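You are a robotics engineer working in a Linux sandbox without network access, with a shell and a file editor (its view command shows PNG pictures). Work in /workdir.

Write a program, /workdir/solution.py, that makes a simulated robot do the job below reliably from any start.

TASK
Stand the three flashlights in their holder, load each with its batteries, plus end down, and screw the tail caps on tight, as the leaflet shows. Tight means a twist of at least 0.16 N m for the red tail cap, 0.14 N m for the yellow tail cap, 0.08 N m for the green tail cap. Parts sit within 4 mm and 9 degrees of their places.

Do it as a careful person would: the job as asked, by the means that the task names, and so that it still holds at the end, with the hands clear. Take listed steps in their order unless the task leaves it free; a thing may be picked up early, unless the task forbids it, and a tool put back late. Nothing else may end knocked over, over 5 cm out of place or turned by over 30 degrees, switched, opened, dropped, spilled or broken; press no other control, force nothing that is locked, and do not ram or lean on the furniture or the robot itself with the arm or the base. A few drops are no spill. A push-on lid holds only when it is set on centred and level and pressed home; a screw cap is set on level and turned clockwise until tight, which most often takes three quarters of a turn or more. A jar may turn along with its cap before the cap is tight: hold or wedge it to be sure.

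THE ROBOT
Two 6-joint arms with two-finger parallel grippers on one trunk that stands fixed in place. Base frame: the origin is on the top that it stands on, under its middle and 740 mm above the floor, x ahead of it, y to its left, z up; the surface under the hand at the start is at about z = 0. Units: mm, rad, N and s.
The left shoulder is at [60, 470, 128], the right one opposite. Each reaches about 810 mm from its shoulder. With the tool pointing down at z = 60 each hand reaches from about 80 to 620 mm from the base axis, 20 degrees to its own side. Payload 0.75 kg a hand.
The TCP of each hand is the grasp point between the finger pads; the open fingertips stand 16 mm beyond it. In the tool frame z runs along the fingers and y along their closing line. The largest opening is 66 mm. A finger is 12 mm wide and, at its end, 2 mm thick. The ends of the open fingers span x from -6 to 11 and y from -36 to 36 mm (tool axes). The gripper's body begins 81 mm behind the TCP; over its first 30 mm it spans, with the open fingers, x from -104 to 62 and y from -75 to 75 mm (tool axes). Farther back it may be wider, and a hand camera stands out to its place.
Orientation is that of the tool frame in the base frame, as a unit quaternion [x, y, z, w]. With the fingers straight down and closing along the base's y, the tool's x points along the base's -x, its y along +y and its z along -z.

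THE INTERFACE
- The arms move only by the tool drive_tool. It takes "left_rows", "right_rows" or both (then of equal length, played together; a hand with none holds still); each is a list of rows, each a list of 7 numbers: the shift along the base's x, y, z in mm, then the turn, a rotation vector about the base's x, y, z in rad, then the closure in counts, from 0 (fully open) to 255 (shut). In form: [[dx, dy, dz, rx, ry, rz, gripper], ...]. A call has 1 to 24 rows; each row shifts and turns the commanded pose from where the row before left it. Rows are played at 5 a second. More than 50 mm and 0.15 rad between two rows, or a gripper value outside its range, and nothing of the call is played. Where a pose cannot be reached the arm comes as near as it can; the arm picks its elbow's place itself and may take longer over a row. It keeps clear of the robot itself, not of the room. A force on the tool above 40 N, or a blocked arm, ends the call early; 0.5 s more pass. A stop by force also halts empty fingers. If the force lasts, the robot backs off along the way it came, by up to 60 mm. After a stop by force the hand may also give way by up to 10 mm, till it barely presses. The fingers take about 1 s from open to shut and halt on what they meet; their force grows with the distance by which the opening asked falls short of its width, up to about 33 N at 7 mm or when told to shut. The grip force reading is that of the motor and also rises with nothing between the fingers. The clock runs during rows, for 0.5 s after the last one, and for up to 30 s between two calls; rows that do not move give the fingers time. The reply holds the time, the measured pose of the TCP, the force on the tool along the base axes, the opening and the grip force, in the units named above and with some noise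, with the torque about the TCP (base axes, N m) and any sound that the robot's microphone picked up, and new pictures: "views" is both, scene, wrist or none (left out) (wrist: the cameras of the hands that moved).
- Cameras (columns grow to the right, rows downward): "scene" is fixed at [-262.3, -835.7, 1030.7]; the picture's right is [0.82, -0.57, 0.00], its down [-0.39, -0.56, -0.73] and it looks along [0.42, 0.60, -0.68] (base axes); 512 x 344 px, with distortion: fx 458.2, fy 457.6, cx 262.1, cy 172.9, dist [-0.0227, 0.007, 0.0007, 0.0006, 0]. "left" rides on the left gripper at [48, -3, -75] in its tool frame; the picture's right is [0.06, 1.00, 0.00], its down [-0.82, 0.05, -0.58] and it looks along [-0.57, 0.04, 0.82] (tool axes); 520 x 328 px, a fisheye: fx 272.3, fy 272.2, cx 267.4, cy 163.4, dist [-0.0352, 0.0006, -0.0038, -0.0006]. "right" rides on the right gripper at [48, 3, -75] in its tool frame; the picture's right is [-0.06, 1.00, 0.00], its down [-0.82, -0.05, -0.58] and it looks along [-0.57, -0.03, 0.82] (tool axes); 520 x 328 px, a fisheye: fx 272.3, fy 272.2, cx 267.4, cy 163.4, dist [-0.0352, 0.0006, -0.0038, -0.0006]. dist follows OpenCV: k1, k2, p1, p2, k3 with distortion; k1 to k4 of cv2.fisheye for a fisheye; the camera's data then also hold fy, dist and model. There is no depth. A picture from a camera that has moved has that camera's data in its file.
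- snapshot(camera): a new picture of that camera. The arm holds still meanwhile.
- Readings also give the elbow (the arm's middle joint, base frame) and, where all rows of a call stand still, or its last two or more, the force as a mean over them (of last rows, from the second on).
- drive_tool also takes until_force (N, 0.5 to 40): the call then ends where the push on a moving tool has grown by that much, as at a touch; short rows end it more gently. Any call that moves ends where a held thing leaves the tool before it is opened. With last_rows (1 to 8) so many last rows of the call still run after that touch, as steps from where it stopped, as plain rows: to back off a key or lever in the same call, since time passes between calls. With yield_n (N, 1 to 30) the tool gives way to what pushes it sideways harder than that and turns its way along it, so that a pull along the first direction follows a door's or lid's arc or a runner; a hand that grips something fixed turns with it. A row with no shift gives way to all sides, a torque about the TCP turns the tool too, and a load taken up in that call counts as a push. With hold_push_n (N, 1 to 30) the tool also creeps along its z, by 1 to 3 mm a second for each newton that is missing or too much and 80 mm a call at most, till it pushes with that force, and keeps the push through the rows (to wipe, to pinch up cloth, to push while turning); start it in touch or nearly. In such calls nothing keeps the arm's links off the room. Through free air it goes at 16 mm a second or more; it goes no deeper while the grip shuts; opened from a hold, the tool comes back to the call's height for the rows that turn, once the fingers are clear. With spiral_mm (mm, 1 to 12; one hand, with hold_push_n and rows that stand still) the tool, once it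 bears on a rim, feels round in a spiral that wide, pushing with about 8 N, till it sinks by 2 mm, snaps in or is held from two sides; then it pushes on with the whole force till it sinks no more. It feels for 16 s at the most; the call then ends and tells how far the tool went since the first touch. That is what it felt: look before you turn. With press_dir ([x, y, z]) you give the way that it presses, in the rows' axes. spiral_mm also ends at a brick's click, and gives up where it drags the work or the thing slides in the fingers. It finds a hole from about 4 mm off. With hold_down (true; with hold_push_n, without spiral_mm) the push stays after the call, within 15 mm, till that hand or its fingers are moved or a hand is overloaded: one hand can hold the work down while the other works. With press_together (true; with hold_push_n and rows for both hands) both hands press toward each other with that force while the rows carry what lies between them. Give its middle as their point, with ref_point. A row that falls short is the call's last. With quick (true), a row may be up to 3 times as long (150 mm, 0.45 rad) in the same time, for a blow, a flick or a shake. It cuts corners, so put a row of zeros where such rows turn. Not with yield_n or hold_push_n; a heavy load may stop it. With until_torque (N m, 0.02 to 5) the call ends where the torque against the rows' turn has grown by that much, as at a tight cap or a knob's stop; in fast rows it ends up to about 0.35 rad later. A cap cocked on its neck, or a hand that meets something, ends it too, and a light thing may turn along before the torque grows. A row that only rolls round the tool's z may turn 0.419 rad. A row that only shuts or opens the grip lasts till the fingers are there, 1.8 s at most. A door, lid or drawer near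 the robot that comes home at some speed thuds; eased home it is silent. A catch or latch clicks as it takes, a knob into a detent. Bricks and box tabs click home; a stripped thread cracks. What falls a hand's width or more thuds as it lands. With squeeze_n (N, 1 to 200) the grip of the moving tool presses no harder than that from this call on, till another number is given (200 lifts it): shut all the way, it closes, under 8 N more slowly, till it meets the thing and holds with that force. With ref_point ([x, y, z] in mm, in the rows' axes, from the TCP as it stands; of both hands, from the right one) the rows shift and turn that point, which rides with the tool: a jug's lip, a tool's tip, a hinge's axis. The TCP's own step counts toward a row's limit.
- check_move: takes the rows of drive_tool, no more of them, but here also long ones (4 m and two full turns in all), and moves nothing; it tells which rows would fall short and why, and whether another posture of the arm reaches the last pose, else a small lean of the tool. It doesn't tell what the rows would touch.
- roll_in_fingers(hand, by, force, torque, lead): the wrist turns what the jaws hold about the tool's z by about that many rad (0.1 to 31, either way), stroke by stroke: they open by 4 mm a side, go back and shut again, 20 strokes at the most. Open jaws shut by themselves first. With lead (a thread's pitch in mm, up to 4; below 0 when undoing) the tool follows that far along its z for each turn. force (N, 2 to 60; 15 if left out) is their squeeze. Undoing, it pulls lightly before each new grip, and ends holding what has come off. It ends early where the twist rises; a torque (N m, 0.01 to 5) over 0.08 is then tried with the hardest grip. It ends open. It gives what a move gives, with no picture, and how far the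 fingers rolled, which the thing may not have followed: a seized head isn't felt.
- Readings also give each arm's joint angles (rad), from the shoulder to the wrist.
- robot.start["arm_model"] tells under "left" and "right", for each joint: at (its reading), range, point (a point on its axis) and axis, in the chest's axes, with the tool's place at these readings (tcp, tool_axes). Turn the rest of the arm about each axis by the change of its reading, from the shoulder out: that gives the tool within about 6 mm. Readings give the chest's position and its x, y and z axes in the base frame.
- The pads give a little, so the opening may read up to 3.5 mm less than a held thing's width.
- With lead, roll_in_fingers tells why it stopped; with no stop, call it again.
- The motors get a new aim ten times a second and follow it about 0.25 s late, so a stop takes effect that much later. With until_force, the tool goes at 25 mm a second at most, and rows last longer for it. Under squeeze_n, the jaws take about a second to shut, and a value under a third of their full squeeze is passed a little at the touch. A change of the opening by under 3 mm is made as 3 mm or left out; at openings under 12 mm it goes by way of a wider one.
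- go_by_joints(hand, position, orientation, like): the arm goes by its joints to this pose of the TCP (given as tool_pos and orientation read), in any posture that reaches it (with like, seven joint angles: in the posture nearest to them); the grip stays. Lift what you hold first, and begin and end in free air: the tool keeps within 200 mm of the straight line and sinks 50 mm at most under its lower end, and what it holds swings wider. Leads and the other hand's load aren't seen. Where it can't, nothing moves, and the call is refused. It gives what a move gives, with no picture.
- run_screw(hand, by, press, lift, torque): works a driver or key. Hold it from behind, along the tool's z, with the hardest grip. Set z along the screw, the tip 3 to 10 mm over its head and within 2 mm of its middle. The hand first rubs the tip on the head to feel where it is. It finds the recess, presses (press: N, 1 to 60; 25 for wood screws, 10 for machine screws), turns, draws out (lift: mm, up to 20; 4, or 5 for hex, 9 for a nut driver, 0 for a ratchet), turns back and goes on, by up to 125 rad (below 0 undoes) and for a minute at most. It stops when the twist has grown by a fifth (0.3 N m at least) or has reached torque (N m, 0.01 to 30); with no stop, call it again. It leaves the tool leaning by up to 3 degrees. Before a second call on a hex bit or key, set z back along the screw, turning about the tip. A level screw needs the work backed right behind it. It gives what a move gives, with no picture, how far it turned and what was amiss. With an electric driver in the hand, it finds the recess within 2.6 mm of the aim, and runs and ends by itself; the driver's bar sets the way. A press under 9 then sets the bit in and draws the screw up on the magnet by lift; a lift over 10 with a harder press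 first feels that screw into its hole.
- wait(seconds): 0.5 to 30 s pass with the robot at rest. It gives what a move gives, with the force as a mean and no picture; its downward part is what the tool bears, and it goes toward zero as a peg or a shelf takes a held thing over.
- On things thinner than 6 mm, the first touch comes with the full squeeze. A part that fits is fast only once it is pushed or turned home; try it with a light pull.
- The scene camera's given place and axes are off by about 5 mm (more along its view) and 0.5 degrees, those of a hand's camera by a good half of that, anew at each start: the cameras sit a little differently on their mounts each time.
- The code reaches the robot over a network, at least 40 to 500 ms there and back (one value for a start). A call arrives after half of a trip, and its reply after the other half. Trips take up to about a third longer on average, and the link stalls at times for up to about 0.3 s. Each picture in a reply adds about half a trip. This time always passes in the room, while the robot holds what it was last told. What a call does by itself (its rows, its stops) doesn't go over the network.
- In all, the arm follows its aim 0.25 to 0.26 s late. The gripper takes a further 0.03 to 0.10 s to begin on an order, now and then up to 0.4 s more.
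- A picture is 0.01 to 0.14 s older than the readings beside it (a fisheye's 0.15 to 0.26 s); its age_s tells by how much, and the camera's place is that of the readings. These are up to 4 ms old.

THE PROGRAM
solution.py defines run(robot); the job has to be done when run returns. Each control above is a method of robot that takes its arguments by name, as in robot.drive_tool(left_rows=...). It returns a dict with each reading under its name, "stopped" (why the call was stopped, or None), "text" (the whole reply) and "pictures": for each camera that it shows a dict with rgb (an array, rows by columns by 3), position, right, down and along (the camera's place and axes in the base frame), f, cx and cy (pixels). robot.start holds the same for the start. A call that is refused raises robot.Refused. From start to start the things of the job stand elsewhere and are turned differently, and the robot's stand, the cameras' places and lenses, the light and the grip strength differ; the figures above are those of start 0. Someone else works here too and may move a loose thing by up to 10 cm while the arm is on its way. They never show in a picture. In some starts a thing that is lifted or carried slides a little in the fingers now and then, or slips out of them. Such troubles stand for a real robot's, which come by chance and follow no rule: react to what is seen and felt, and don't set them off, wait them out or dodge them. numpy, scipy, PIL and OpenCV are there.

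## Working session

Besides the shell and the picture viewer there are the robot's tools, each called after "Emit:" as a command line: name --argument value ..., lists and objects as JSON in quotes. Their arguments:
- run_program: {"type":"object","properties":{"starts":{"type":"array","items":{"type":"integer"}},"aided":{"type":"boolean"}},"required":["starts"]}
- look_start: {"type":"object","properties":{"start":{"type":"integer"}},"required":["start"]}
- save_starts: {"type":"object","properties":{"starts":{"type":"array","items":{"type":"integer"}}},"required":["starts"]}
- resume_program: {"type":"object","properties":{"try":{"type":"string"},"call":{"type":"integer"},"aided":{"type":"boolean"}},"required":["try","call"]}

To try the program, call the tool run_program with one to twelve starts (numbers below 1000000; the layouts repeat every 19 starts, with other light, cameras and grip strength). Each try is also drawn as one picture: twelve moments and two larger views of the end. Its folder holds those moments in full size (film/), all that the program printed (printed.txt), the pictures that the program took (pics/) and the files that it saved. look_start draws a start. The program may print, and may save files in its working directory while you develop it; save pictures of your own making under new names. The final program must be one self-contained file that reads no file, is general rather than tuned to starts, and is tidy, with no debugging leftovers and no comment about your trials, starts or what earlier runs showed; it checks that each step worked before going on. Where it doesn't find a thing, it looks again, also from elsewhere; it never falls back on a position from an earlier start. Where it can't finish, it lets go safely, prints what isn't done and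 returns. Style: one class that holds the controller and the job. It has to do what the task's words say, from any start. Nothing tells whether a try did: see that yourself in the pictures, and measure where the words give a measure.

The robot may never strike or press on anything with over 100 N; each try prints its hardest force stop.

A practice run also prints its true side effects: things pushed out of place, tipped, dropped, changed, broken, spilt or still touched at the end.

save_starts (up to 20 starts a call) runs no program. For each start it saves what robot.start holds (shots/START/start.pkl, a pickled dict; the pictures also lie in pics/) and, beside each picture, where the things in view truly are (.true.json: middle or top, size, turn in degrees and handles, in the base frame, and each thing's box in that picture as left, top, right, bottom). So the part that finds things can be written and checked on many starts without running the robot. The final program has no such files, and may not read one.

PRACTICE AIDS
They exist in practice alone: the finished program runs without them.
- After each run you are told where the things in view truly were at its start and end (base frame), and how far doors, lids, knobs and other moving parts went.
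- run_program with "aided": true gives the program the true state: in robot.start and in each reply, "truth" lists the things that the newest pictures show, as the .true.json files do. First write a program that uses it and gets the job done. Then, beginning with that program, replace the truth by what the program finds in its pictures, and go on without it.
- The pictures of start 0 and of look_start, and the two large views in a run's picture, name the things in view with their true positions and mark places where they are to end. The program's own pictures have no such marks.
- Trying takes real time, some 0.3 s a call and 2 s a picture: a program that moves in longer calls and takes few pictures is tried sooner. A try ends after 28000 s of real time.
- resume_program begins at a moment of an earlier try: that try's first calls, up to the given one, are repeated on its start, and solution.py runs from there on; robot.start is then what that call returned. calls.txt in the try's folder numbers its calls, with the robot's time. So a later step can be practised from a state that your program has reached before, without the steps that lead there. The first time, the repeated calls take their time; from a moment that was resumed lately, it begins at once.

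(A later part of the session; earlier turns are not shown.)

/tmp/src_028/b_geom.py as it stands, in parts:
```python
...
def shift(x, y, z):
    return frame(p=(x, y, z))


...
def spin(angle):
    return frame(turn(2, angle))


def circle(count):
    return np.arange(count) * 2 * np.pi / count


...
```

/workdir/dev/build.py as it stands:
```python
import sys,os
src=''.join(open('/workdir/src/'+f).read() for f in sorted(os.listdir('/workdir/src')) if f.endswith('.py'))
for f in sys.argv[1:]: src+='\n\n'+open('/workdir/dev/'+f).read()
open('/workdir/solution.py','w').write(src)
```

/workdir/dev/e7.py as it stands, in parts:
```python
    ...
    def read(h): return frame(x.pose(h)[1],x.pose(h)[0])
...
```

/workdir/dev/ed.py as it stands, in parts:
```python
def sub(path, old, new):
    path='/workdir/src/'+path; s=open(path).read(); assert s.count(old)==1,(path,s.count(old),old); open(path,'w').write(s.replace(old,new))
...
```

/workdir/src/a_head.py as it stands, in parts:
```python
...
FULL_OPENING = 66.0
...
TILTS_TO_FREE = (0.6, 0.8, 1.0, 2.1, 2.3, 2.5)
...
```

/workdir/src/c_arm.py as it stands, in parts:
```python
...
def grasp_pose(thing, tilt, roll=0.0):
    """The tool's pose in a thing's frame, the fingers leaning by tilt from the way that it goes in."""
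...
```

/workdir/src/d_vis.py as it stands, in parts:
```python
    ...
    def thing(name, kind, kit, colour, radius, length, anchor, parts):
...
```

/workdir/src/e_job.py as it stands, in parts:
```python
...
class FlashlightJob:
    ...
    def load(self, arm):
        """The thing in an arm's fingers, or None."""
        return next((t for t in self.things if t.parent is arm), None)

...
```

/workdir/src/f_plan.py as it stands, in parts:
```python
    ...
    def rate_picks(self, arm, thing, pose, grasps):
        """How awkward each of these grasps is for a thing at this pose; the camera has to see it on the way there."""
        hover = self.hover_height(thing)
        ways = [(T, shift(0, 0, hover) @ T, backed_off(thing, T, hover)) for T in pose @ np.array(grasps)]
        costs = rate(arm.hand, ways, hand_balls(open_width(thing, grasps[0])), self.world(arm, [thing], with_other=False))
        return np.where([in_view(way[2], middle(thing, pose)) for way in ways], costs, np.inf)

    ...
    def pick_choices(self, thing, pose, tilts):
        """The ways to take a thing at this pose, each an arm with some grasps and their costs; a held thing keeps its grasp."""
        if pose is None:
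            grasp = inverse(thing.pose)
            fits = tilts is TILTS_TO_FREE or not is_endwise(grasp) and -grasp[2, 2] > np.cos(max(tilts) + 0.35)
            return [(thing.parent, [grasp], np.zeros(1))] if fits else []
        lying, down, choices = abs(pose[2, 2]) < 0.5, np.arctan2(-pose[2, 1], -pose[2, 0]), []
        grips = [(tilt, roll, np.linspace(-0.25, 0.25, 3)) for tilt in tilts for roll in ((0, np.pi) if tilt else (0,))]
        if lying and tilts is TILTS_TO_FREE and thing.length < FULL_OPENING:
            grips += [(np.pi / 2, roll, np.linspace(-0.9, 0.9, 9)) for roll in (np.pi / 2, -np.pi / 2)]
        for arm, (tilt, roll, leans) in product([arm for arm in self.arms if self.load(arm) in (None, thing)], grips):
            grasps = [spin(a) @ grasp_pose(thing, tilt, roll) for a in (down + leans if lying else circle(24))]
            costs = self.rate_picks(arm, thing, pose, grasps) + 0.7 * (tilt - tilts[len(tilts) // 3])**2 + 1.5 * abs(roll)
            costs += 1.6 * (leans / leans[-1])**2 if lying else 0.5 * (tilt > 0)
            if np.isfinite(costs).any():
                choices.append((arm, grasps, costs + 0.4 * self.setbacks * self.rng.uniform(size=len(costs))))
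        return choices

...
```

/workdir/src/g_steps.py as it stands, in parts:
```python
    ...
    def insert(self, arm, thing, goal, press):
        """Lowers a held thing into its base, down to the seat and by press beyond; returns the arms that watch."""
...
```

```bash
cd /workdir; cat src/i_job.py src/j_run.py; cat dev/t11.py; cat dev/x6.py; cat dev/rec.py
```

```text
    # ------------------------------------------------------------ the job

    def seat_of(self, thing):
        """The pose in the holder of a flashlight that stands upright in its socket, or of the cap on it."""
        if thing.kind == "light":
            return max(self.goal_of(thing).seats, key=lambda T: T[:3, 0] @ thing.pose[:3, 0])
        depth = CAP_ENTRY + PITCH * np.clip(thing.turned / 2 / np.pi, 0, CAP_TURNS)
        return shift(thing.kit.socket, SOCKET_Y, PLATE_TOP + thing.kit.height - depth) @ spin(np.arctan2(*thing.pose[1::-1, 0]))

    def settle(self, thing):
        """Tells the filter that a flashlight or its cap, left to itself, stands upright over its socket."""
        self.loosen(thing, 1, 1, 2, 0.03, 0.03, 0.03)
        doubts = [0.6, 0.6, 0.2, 0.002, 0.002, 0.03] if thing.kind == "light" else [1.2, 1.2, 0.6, 0.01, 0.01, 0.03]
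        self.constrain(thing, self.holder, self.seat_of(thing), np.diag(np.array(doubts)**2))

    def is_seated(self, thing):
        """Whether the top of a flashlight or cap that has just been seen is where it belongs."""
        top = UP * thing.length
        return np.linalg.norm(apply(thing.pose, top) - apply(self.seat_of(thing), top)) < 5.5

    def check_seated(self, thing, eyes):
        self.look(eyes, thing)
        if not self.is_seated(thing):
            raise Mishap(f"the {thing.name} does not stand upright")

    def stand_light(self, light):
        arm, goal = self.fetch(light)
        eyes = self.insert(arm, light, goal, 1.0)
        self.let_go(arm, light, self.holder)
        self.settle(light)
        self.rise(arm, self.hover_height(light), 10.0)
        self.check_seated(light, eyes)
        light.done = True

    def count_in(self, cell, inside=True):
        """Notes whether a cell is in its flashlight; the last one shows in the mouth."""
        cell.parent, cell.pose, cell.done = None, None, inside
        self.light_of(cell.kit).parts[-1].material = PALE if all(t.done for t in self.cells_of(cell.kit)) else BLACK

    def check_filled(self, light):
        """Looks into a flashlight's mouth, from several sides if it seems dark, and puts the count of its cells right."""
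        cells = self.cells_of(light.kit)
        for self.setbacks in range(3):
            if is_full(light, *self.look_at_end(light, light.length)):
                for cell in cells:
                    self.count_in(cell)
                return
        if all(cell.done for cell in cells):
            self.count_in(cells[-1], False)
            cells[-1].fallen = True
        raise Mishap(f"a cell is missing in the {light.name}")

    def load_cell(self, cell):
        arm, goal = self.fetch(cell)
        eyes = self.insert(arm, cell, goal, 0.0)
        self.set_opening(arm, open_width(cell))
        if (self.share(self.snap(arm), cell) or 0) > 0.3:
            self.set_opening(arm, 0)
            raise Mishap(f"the {cell.name} does not slide down")
        self.count_in(cell)
        self.settle(goal.base)
        self.rise(arm, 40, 10.0)
        self.look(eyes[-1:])

    def grip_seated_cap(self, cap):
        """Sets a cap on its flashlight if it isn't there yet, and grips it with an arm that can turn it; returns that arm."""
        if cap.parent is not self.holder:
            arm, goal = self.fetch(cap)
            self.insert(arm, cap, goal, 3.0)
            self.attach(cap, self.holder)
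            cap.turned = 0.0
            if self.headroom(arm, cap) >= min(5, self.headroom(self.other(arm), cap)):
                return arm
            self.release_cap(arm, cap)
        grasps = [spin(a) @ grasp_pose(cap, tilt) for tilt in (0, 0.3) for a in circle(24)]
        arm = max(self.arms, key=lambda arm: (self.load(arm) is None, self.headroom(arm, cap)))
        costs = self.rate_picks(arm, cap, self.pose(cap), grasps) + np.repeat([0, 1.5], 24)
        self.take_hold(arm, cap, grasps[np.argmin(costs)])
        self.bear_on(arm, cap)
        return arm

    def screw_cap(self, cap):
        arm = self.grip_seated_cap(cap)
        end = cap.turned + 4 * np.pi * CAP_TURNS
        if not any(self.wind(arm, cap, end) and self.tighten(arm, cap) for _ in range(6)):
            raise Mishap(f"the {cap.name} does not take the thread")
        if cap.turned < 0.8 * np.pi * CAP_TURNS:
            self.wind(arm, cap, -2.0)
            cap.turned = 0.0
            raise Mishap(f"the {cap.name} was cocked on the thread and has been undone")
        self.release_cap(arm, cap)
        self.check_seated(cap, [arm])
        cap.done = True

    def recover(self):
        """Gets the hands into free air after a mishap, and notes what has slipped out of them."""
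        for arm in self.arms:
            thing = self.load(arm)
            if thing is not None and self.opening(arm) < grip_width(thing) - 8:
                self.note_slip(thing)
            self.relax(arm)
            if self.load(arm) is None and arm.grip == 255 and self.opening(arm) > 5:
                self.set_opening(arm, self.opening(arm) + 16)
            if self.room(arm) < 20:
                self.rise(arm, 45, 8.0)
        for thing in self.known():
            if thing.parent is self.holder and thing.done:
                self.settle(thing)

    def note_slip(self, thing):
        """A thing has left the fingers: a cell whose end was in its tube has gone down it, all else is to be found again."""
        light = self.light_of(thing.kit)
        if thing.kind == "cell" and self.is_known(light):
            end = self.relative(thing, light)[0][:3, 3]
            if np.hypot(end[0], end[1]) < 2.5 and end[2] < light.length - 3:
                return self.count_in(thing)
        thing.fallen = True
        return self.forget(thing)

    def attempt(self, action, *arguments):
        """Does something; after a mishap it says so, gets the hands clear and returns False."""
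        for n, (call, given) in enumerate([(action, arguments)] + [(self.recover, ())] * 2):
            try:
                call(*given)
                return n == 0
            except (Mishap, self.robot.Refused, np.linalg.LinAlgError) as mishap:
                self.note(f"{mishap}")
        return False

    def put_away(self, thing):
        """Puts a held thing down on a free spot of the table."""
        relay = self.plan_relay(thing, None)
        if relay is None:
            raise Mishap(f"no place was found for the {thing.name}")
        self.set_down(relay.plan.arm, thing, relay.goal)

    def carry_out(self, step, thing):
        """Does one step of the job, trying again after a mishap; the hands end empty."""
        def begin():
            for needed in [t for t in self.things if t.ghost is not None] + [self.holder, thing]:
                if not self.is_known(needed):
                    self.search(needed)
            step(thing)

        for self.setbacks in range(5):
            if not thing.done and max(thing.sought, self.holder.sought) < 3:
                self.attempt(begin)
        for self.setbacks in range(4):
            if thing.parent in self.arms:
                self.attempt(self.put_away, thing)

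    def fill(self, light):
        """Loads a flashlight with its cells, until a look into its mouth bears that out."""
        cells = self.cells_of(light.kit)
        for _ in range(3):
            for cell in cells:
                self.carry_out(self.load_cell, cell)
            if not any(map(self.is_known, cells)) and self.attempt(self.check_filled, light):
                return

    def work(self):
        """The whole job, stage by stage in the leaflet's order; the short flashlights come first in each."""
        lights, caps = (sorted((t for t in self.things if t.kind == kind), key=lambda t: t.kit.height) for kind in ("light", "cap"))
        any(self.attempt(self.survey) for _ in range(3))
        for light in lights * 2:
            self.carry_out(self.stand_light, light)
        for light in lights:
            if light.done:
                self.fill(light)
        for cap in caps * 2:
            if all(cell.done for cell in self.cells_of(cap.kit)):
                self.carry_out(self.screw_cap, cap)
        for arm in self.arms * 2:
            self.attempt(self.park, arm)
        undone = [t.name for t in self.things[1:] if not t.done]
        print("Not done: " + ", ".join(undone) if undone else "All three flashlights are loaded and their caps are tight.")

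    def note(self, text):
        print(text)


def run(robot):
    FlashlightJob(robot).work()
from t7 import *
for s in map(int,sys.argv[1:]):
    rng=np.random.default_rng(s); out=[]; t0=time.time()
    j=scene(s)
    for t in j.things:
        if t.kind=='light': g=j.goal_of(t); t.parent,t.pose=g.base,g.seats[0]
    for case in range(8):
        t=rng.choice([t for t in j.known() if t.kind==('cell' if case<6 else 'cap')]); keep=t.pose; t.fallen=True
        w=j.world(j.arms[0],[t],False); w.floor=-99
        def room(T):
            P=apply(T,np.array([[t.radius*np.cos(a),t.radius*np.sin(a),z] for a in circle(16) for z in np.linspace(0,t.length,6)])); return gaps(P,w).min()
        while True:
            H=j.holder.pose; mode=case%3
            if mode<2:
                side=rng.integers(4); n=H[:3,:3]@[[1,0,0],[-1,0,0],[0,1,0],[0,-1,0]][side]; e=np.cross(UP,n)
                p=H[:3,3]+n*((130 if side<2 else 50)+t.radius+25)+e*rng.uniform(-1,1)*(50 if side<2 else 130); a=np.arctan2(e[1],e[0])+np.pi*rng.integers(2)+rng.normal()*0.1; d=-n
            else:
                p=np.array([rng.uniform(120,450),rng.uniform(-380,380),0]); a=rng.uniform(0,6.3); d=np.array([-np.sin(a),np.cos(a),0])
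            T=spin(a)@frame(turn(1,np.pi/2),UP*t.radius); T=shift(*(p*[1,1,0]-middle(t,T)*[1,1,0]))@T
            if room(T)<1: continue
            for k in range(200):
                if room(shift(*d)@T)<0.3: break
                T=shift(*d)@T
            else: continue
            break
        t.pose=T; txt=f"{t.name[0]}{t.kind[:2]}{'HHR'[mode]}"; g=j.goal_of(t); p0=middle(t,T)
        for n in range(5):
            if j.plan(t,j.pick_choices(t,t.pose,g.tilts),g): txt+=str(n); break
            r=j.plan_relay(t,t.pose,g)
            if r is None:
                txt+=f'NONE{n}@{p0[0]:.0f},{p0[1]:.0f}'+(f'h{apply(inverse(H),p0)[:2].round()}' if mode<2 else ''); break
            txt+='[E]' if is_endwise(r.plan.grasp) else '[%.1f]'%np.arccos(-r.plan.grasp[2,2])
            t.pose=r.goal.seats[0]; t.fallen=abs(t.pose[2,2])<0.5; g=j.goal_of(t)
        else: txt+='LOOP'
        out.append(txt); t.pose=keep; t.fallen=False
    print(s,' '.join(out),round(time.time()-t0),flush=True)
def run(robot):
    j=Dev(Rec(robot))
    try: j.work()
    finally: j.dump()
import pickle, time, traceback
np.set_printoptions(suppress=True,linewidth=200,precision=1)
class Rec:
    def __init__(s,robot): s.r=robot; s.start=robot.start; s.Refused=robot.Refused; s.log=[('start',{},robot.start)]
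    def __getattr__(s,n):
        def f(**k):
            r=getattr(s.r,n)(**k); s.log.append((n,k,r)); return r
        return f
    def save(s): pickle.dump(s.log,open('log.pkl','wb'))
def tname(t): return {'D':'d cell','C':'c cell','AA':'penlight cell'}[t.kit.cell] if t.kind=='cell' else 'flashlight holder' if t.kind=='holder' else t.name
def short(t): return f"{t.name[0]}{t.kind[0] if t.kind!='cell' else t.name[-1]}"
class Dev(FlashlightJob):
    n=0; notes=[]; goal=None; lines=[]; moves=''; last_truth={}
    def say(s,*a): s.lines.append(' '.join(map(str,a)))
    def order(s,c,**k):
        r=super().order(c,**k)
        if r.get('stopped') or 'heard' in r['text'] or c!='drive_tool' or 'out of reach' in r['text'] or 'leant' in r['text']: s.say('  STOP',len(s.robot.log)-1,c,r.get('stopped'),'|',[x for x in r['text'].split('\n') if 'heard' in x or 'out of reach' in x or 'leant' in x])
        return r
    def measure(s,view,thing,extra=0.0):
        r=super().measure(view,thing,extra)
        if r: s.notes.append((thing,f"{short(thing)}{'+' if np.ndim(extra) else ''}{r.support:.2f}/{r.surprise:.0f}"))
        return r
    def true(s,t):
        c=middle(t,s.pose(t)); L=[x for x in s.robot.log[-1][2].get('truth',[]) if x['name']==tname(t)]
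        return min(L,key=lambda x:np.linalg.norm(c-x['centre'])) if L else None
    def glide(s,arm,goal,step=6.0,tip=np.zeros(3),**k):
        r=super().glide(arm,goal,step,tip,**k); s.moves+='g%.1f,%.1f '%s.miss(arm,goal,tip); return r
    def trim(s,arm,goal,tip,*a):
        r=super().trim(arm,goal,tip,*a); s.moves+='t%.1f,%.1f '%s.miss(arm,goal,tip); return r
    def follow(s,v,wanted=()):
        s.notes=[]; arm=v.arm
        try: return super().follow(v,wanted)
        finally:
            s.n+=1; f=2; im=cv2.resize(v.picture['rgb'],None,fx=f,fy=f,interpolation=cv2.INTER_CUBIC)
            for t,T in s.bodies(v):
                if t.kind=='cell' and t.done: continue
                for u in contour(v,t,T,s.bodies(v,t)).uv: cv2.circle(im,tuple(np.round(((u+0.5)*f-0.5)*16).astype(int)),12,(0,255,255),-1,cv2.LINE_AA,4)
            cv2.putText(im,str(s.n),(10,640),0,1.2,(255,255,255),2); cv2.imwrite(f'o{s.n:03d}.jpg',im[...,::-1])
            txt=''; W=[w for w in wanted if s.is_known(w)]
            if len(W)==2:
                a,b=W if W[0].parent in s.arms else W[::-1]; T,H=s.relative(a,b); R=s.pose(b)[:3,:3]
                seat=np.array([a.kit.socket,SOCKET_Y,PLATE_TOP]) if b is s.holder else UP*(a.kit or b.kit).height
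                txt=f'tip {R@(T[:3,3]-seat)} sd {np.sqrt(np.diag(H@s.cov@H.T))[:3]} lean {(R@T[:3,2])[:2]*57.3}'
                ta,tb=s.true(a),s.true(b)
                if ta and tb: txt+=f" err {middle(a,s.pose(a))-middle(b,s.pose(b))-np.subtract(ta['centre'],tb['centre'])} tilt {ta['tilt']}"
            elif len(W)==1:
                a=W[0]; T=s.relative(a,arm)[0]; txt=f'in tool {T[:3,3]} op {s.opening(arm)}'; ta=s.true(a)
                if ta: txt+=f" err {middle(a,s.pose(a))-ta['centre']} tilt {ta['tilt']}"
            s.say(f' {s.n} c{len(s.robot.log)-1} {arm.hand[0]}',' '.join(txt.split()),' '.join(x for t,x in s.notes if any(t is w for w in wanted)),'<',s.moves,'#',' '.join(x for t,x in s.notes if not any(t is w for w in wanted))); s.moves=''
    def forget(s,t): s.say('FORGET',t.name); super().forget(t)
    def pick(s,arm,t,g): s.say('PICK',t.name,arm.hand,round(s.reading['time']),'tilt %.2f'%np.arccos(-g[2,2]),'END'*int(is_endwise(g)),middle(t,s.pose(t))); super().pick(arm,t,g)
    def watch_across(s,arm,p,b):
        r=super().watch_across(arm,p,b); d=p-s.pose(arm.camera)[:3,3]; s.moves+='w%d,%.0f,%.2f '%(r,np.linalg.norm(d),abs(unit(d[:2])@unit(b[:2]))); return r
    def relax(s,arm): super().relax(arm); s.moves+='rlx '
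    def line_up(s,arm,t,g): s.say('LINE',t.name); return super().line_up(arm,t,g)
    def twist(s,arm):
        r=super().twist(arm); qc=backward(arm.hand,arm.command,0.5); s.tw+=' %.3f/%.3f/%.2f'%(arm.q[5],qc[5]-arm.q[5] if qc is not None else 9,r); return r
    tw=''
    def tr(s,tag,arm,cap):
        h=arm.hand; r=s.reading; a,b,c=s.true(cap),s.true(s.light_of(cap.kit)),s.true(s.holder)
        s.say('   TRUE',tag,'%.2f'%cap.turned,a and (a['centre'],a['yaw'],a['tilt']),b and (b['centre'][2],b['yaw'],b['tilt']),c and (c['centre'][:2],c['yaw']),'F',r[h+'_contact_force'],'op',r[h+'_opening'],'TW',s.tw); s.tw=''
    def regrip(s,arm,cap,way): s.tr('stroke',arm,cap); super().regrip(arm,cap,way); s.tr('regrip',arm,cap)
    def tighten(s,arm,cap): s.tr('bound',arm,cap); r=super().tighten(arm,cap); s.tr('tight %s'%r,arm,cap); return r
    def find_missing(s,views):
        B=[t for t in s.things if t.pose is None and not t.done]; super().find_missing(views)
        if s.n: s.say('SEARCH',len(views),[(t.name,None if t.pose is None else (middle(t,t.pose),t.pose[:3,2])) for t in B])
    def refit(s,v,t): r=super().refit(v,t); s.say('REFIT',t.name,r); return r
    def carry_out(s,step,t):
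        if t.done: return
        super().carry_out(step,t); s.checkpoint('s_'+short(t)+t.kind[0])
    def note(s,t): print(round(s.reading['time']),t); s.say('MISHAP',t)
    def dump(s): open('notes.txt','w').write('\n'.join(s.lines)+'\n'); s.robot.save()
    def checkpoint(s,name):
        pickle.dump(flatten({k:v for k,v in vars(s).items() if k not in('robot','notes','note')}),open(name+'.pkl','wb')); s.say('CHECK',name,len(s.robot.log)-1)

def flatten(state):
    """plain-data copy of the job's state (Bags become numbered dicts)"""
    table=[]; ids={}
    def go(x):
        if isinstance(x,Bag):
            if any(x is k for k in KITS): return ('KIT',KITS.index(x))
            if id(x) not in ids: ids[id(x)]=len(table); table.append(None); table[ids[id(x)]]={k:go(v) for k,v in vars(x).items()}
            return ('BAG',ids[id(x)])
        if isinstance(x,list): return [go(v) for v in x]
        return x
    return {k:go(v) for k,v in state.items()},table
def restore(robot,path):
    state,table=pickle.load(open(path,'rb')); bags=[Bag() for _ in table]
    def go(x):
        if isinstance(x,tuple) and len(x)==2 and isinstance(x[0],str): return KITS[x[1]] if x[0]=='KIT' else bags[x[1]]
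        if isinstance(x,list): return [go(v) for v in x]
        return x
    for b,d in zip(bags,table): vars(b).update({k:go(v) for k,v in d.items()})
    j=Dev.__new__(Dev); vars(j).update({k:go(v) for k,v in state.items()}); j.robot=Rec(robot); j.reading=robot.start; return j
_full,_rev=is_full,is_reversed
def is_full(light,view,T):
    uv=end_pixels(view,T,light.length-1,0.5*light.kit.bore)[1]; Dev.lines.append(f'FULL {light.name} {np.median(sample(view.like[PALE],uv)):.2f} {np.median(sample(view.rgb,uv),0)} cos {unit(apply(T,UP*light.length))@T[:3,2]:.2f}'); return _full(light,view,T)
def is_reversed(cap,view,T):
    r=_rev(cap,view,T); Dev.lines.append(f'ENDS {cap.name} reversed {r}'); return r
```

```bash
cd /workdir; cat dev/ed.py; cat dev/t7.py; python - <<'E'
import sys; sys.path.insert(0,'dev')
from ed import *
sub('src/f_plan.py','''        grips = [(tilt, roll, np.linspace(-0.25, 0.25, 3)) for tilt in tilts for roll in ((0, np.pi) if tilt else (0,))]
        if lying and tilts is TILTS_TO_FREE and thing.length < FULL_OPENING:
            grips += [(np.pi / 2, roll, np.linspace(-0.9, 0.9, 9)) for roll in (np.pi / 2, -np.pi / 2)]
        for arm, (tilt, roll, leans) in product([arm for arm in self.arms if self.load(arm) in (None, thing)], grips):
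            grasps = [spin(a) @ grasp_pose(thing, tilt, roll) for a in (down + leans if lying else circle(24))]
            costs = self.rate_picks(arm, thing, pose, grasps) + 0.7 * (tilt - tilts[len(tilts) // 3])**2 + 1.5 * abs(roll)
''','''        grips = [(tilt, roll, 0, np.linspace(-0.25, 0.25, 3)) for tilt in tilts for roll in ((0, np.pi) if tilt else (0,))]
        if lying and tilts is TILTS_TO_FREE and thing.length < FULL_OPENING:
            grips += product([np.pi / 2], (np.pi / 2, -np.pi / 2), (-3, 0, 3), [np.linspace(-0.9, 0.9, 9)])
        for arm, (tilt, roll, aside, leans) in product([arm for arm in self.arms if self.load(arm) in (None, thing)], grips):
            grasps = [spin(a) @ grasp_pose(thing, tilt, roll) @ shift(aside, 0, 0) for a in (down + leans if lying else circle(24))]
            costs = self.rate_picks(arm, thing, pose, grasps) + 0.7 * (tilt - tilts[len(tilts) // 3])**2 + 1.5 * abs(roll) + 0.2 * abs(aside)
''')
E
python dev/build.py; cd dev; (timeout 550 python t11.py 0 1 2 3 > /tmp/a1.txt 2>&1 &  timeout 550 python t11.py 4 5 6 7 > /tmp/a2.txt 2>&1; wait); cat /tmp/a1.txt /tmp/a2.txt
```

```text
def sub(path, old, new):
    path='/workdir/src/'+path; s=open(path).read(); assert s.count(old)==1,(path,s.count(old),old); open(path,'w').write(s.replace(old,new))
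def between(path, a, b, new):
    path='/workdir/src/'+path; s=open(path).read(); i=s.index(a); j=len(s) if b is None else s.index(b,i+1); open(path,'w').write(s[:i]+new+s[j:])
from lib import *
from lay import truth
from sv import tname
class R: pass
LEAF={1:(618,-9,-92),4:None}
def scene(s):
    r=R(); r.start=pickle.load(open(f'shots/{s}/start.pkl','rb')); j=FlashlightJob(r); T=truth(s); used=[]
    for t in j.things:
        g=next((x for x in T if x['name']==tname(t) and not any(x is u for u in used)),None)
        if g is None: continue
        used.append(g); a=np.radians(g['yaw'])
        t.pose=shift(*g['centre'])@(spin(a+np.pi/2)@frame(turn(1,np.pi/2)) if t.kind=='cell' else spin(a))@shift(0,0,-t.length/2)
    pts=map_points(); taken=np.zeros(MAP_SHAPE[:2],bool)
    L=[x for x in T if 'leaflet' in x['name']]
    c,a=(L[0]['centre'],L[0]['yaw']) if L else ({6:(554,-190,0),10:(543,-91,0)}.get(s,(max(x['centre'][0] for x in T if abs(x['centre'][1])<300)+150,-100,0)),-90)
    d=np.abs(apply(inverse(shift(*c)@spin(np.radians(a))),pts)); taken|=(d[...,0]<220)&(d[...,1]<108)
    ymax=max(x['centre'][1] for x in T if 'cell' in x['name'] or 'cap' in x['name'] or x['name'].endswith('flashlight'))
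    taken|=(pts[...,1]>max(ymax+130,360))&(pts[...,0]>200); taken|=pts[...,0]<-60; taken|=np.hypot(pts[...,0],pts[...,1])<50
    j.bare=~taken
    for t in j.known():
        if t.kind=='cell': j.bare&=np.linalg.norm(pts-middle(t,t.pose),axis=-1)>45
    for p in SHOULDER.values(): j.bare&=np.linalg.norm((pts-p)[...,:2],axis=-1)>115
    depth=np.cumsum(taken&(pts[...,0]>400),axis=0)*MAP_STEP; j.field=distance_field(taken*np.clip(50+2.2*depth,95,280))
    for a in j.arms: a.q=PARKED*MIRROR[a.hand]
    return j
if __name__=='__main__':
  for s in map(int,sys.argv[1:]):
    j=scene(s); t0=time.time(); out=[]
    for t in [j.light_of(KITS[k]) for k in (2,0,1)]+[t for t in j.things if t.kind=='cell']+[t for k in (2,0,1) for t in j.things if t.kind=='cap' and t.kit is KITS[k]]:
        if t.pose is None: continue
        g=j.goal_of(t); p=j.plan(t,j.pick_choices(t,t.pose,g.tilts),g); txt=(t.name[0]+t.kind[0] if t.kind!='cell' else t.kit.cell)+':'
        if p is None:
            r=j.plan_relay(t,t.pose,g)
            if r: txt+=f'[{r.plan.arm.hand[0]} {r.plan.cost:.1f}]'; t.pose=r.goal.seats[0]; p=j.plan(t,j.pick_choices(t,t.pose,g.tilts),g)
        txt+=f'{p.arm.hand[0]}{p.cost:.1f}' if p else 'NONE'
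        out.append(txt); t.parent,t.pose=g.base,g.seats[0]@shift(0,0,-40*(t.kind=='cell'))
    print(s,' '.join(out),round(time.time()-t0),flush=True)
Traceback (most recent call last):
  File "/workdir/dev/t11.py", line 4, in <module>
    j=scene(s)
  File "/workdir/dev/t7.py", line 7, in scene
    r=R(); r.start=pickle.load(open(f'shots/{s}/start.pkl','rb')); j=FlashlightJob(r); T=truth(s); used=[]
                               ~~~~^^^^^^^^^^^^^^^^^^^^^^^^^^^^^
FileNotFoundError: [Errno 2] No such file or directory: 'shots/0/start.pkl'
Traceback (most recent call last):
  File "/workdir/dev/t11.py", line 4, in <module>
    j=scene(s)
  File "/workdir/dev/t7.py", line 7, in scene
    r=R(); r.start=pickle.load(open(f'shots/{s}/start.pkl','rb')); j=FlashlightJob(r); T=truth(s); used=[]
                               ~~~~^^^^^^^^^^^^^^^^^^^^^^^^^^^^^
FileNotFoundError: [Errno 2] No such file or directory: 'shots/4/start.pkl'Traceback (most recent call last):
  File "<stdin>", line 3, in <module>
  File "/workdir/dev/ed.py", line 2, in sub
    path='/workdir/src/'+path; s=open(path).read(); assert s.count(old)==1,(path,s.count(old),old); open(path,'w').write(s.replace(old,new))
                                 ~~~~^^^^^^
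FileNotFoundError: [Errno 2] No such file or directory: '/workdir/src/src/f_plan.py'
```

```bash
cd /workdir; python - <<'E'
import sys; sys.path.insert(0,'dev')
from ed import *
sub('f_plan.py','''        grips = [(tilt, roll, np.linspace(-0.25, 0.25, 3)) for tilt in tilts for roll in ((0, np.pi) if tilt else (0,))]
        if lying and tilts is TILTS_TO_FREE and thing.length < FULL_OPENING:
            grips += [(np.pi / 2, roll, np.linspace(-0.9, 0.9, 9)) for roll in (np.pi / 2, -np.pi / 2)]
        for arm, (tilt, roll, leans) in product([arm for arm in self.arms if self.load(arm) in (None, thing)], grips):
            grasps = [spin(a) @ grasp_pose(thing, tilt, roll) for a in (down + leans if lying else circle(24))]
            costs = self.rate_picks(arm, thing, pose, grasps) + 0.7 * (tilt - tilts[len(tilts) // 3])**2 + 1.5 * abs(roll)
''','''        grips = [(tilt, roll, 0, np.linspace(-0.25, 0.25, 3)) for tilt in tilts for roll in ((0, np.pi) if tilt else (0,))]
        if lying and tilts is TILTS_TO_FREE and thing.length < FULL_OPENING:
            grips += product([np.pi / 2], (np.pi / 2, -np.pi / 2), (-3, 0, 3), [np.linspace(-0.9, 0.9, 9)])
        for arm, (tilt, roll, aside, leans) in product([arm for arm in self.arms if self.load(arm) in (None, thing)], grips):
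            grasps = [spin(a) @ grasp_pose(thing, tilt, roll) @ shift(aside, 0, 0) for a in (down + leans if lying else circle(24))]
            costs = self.rate_picks(arm, thing, pose, grasps) + 0.7 * (tilt - tilts[len(tilts) // 3])**2 + 1.5 * abs(roll) + 0.2 * abs(aside)
''')
E
python dev/build.py; (timeout 550 python dev/t11.py 0 1 2 3 > /tmp/a1.txt 2>&1 &  timeout 550 python dev/t11.py 4 5 6 7 > /tmp/a2.txt 2>&1; wait); cat /tmp/a1.txt /tmp/a2.txt
```

```text
0 AceH[E]1 DceH[E]1 AceRNONE0@101,363 AceH[E]1 DceH[E]1 CceR[E]1 rcaH[E][0.8]2 gcaH[E][0.8]2 28
1 CceH[E]1 DceH[1.9]1 DceR0 CceH[E]1 AceH[E]1 CceR[1.9]1 rcaH[E][0.8]2 gcaH[E][0.8]2 21
2 AceHNONE0@328,116h[-144.   20.] AceH[E]1 CceR0 CceHNONE0@371,64h[-91.  63.] CceH[E]1 AceRNONE0@509,-44 ycaH[0.8]1 gcaHNONE0@375,-3h[-24.  65.] 9
3 AceHNONE0@167,-21h[139. -26.] AceHNONE0@161,-40h[143.  -7.] DceR[E]1 DceH[E]1 DceH[1.9]1 DceR[E]1 rcaH[1.6][0.8]2 rcaHNONE0@453,-62h[-150.  -21.] 14
4 AceH[E]1 AceH[E]1 CceR[1.9]1 DceH0 CceH[E]1 CceR0 rcaH[E][0.8]2 gcaH[1.6][1.0]2 21
5 CceH[E]1 CceH[E]1 DceR0 CceHNONE0@364,21h[-46.  64.] AceH[E]1 AceR[E]1 gcaH[1.9][0.8]2 ycaH[1.6][0.8]2 22
6 CceH[E]1 CceH[E]1 CceR[E]1 DceH0 DceH[1.9]1 DceR0 rcaH[1.0]1 rcaH[0.8]1 13
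7 AceH[E]1 AceH[E]1 CceR[E]1 AceH[E]1 CceHNONE0@172,-38h[-14.  64.] AceR[E]1 gcaH[E][0.8]2 rcaH[E][1.0]2 18
```

```bash
cd /workdir; python dev/build.py rec.py x6.py; python -c "import ast;ast.parse(open('solution.py').read())"; cp -r src /tmp/src_033
```

```text
(no output)
```

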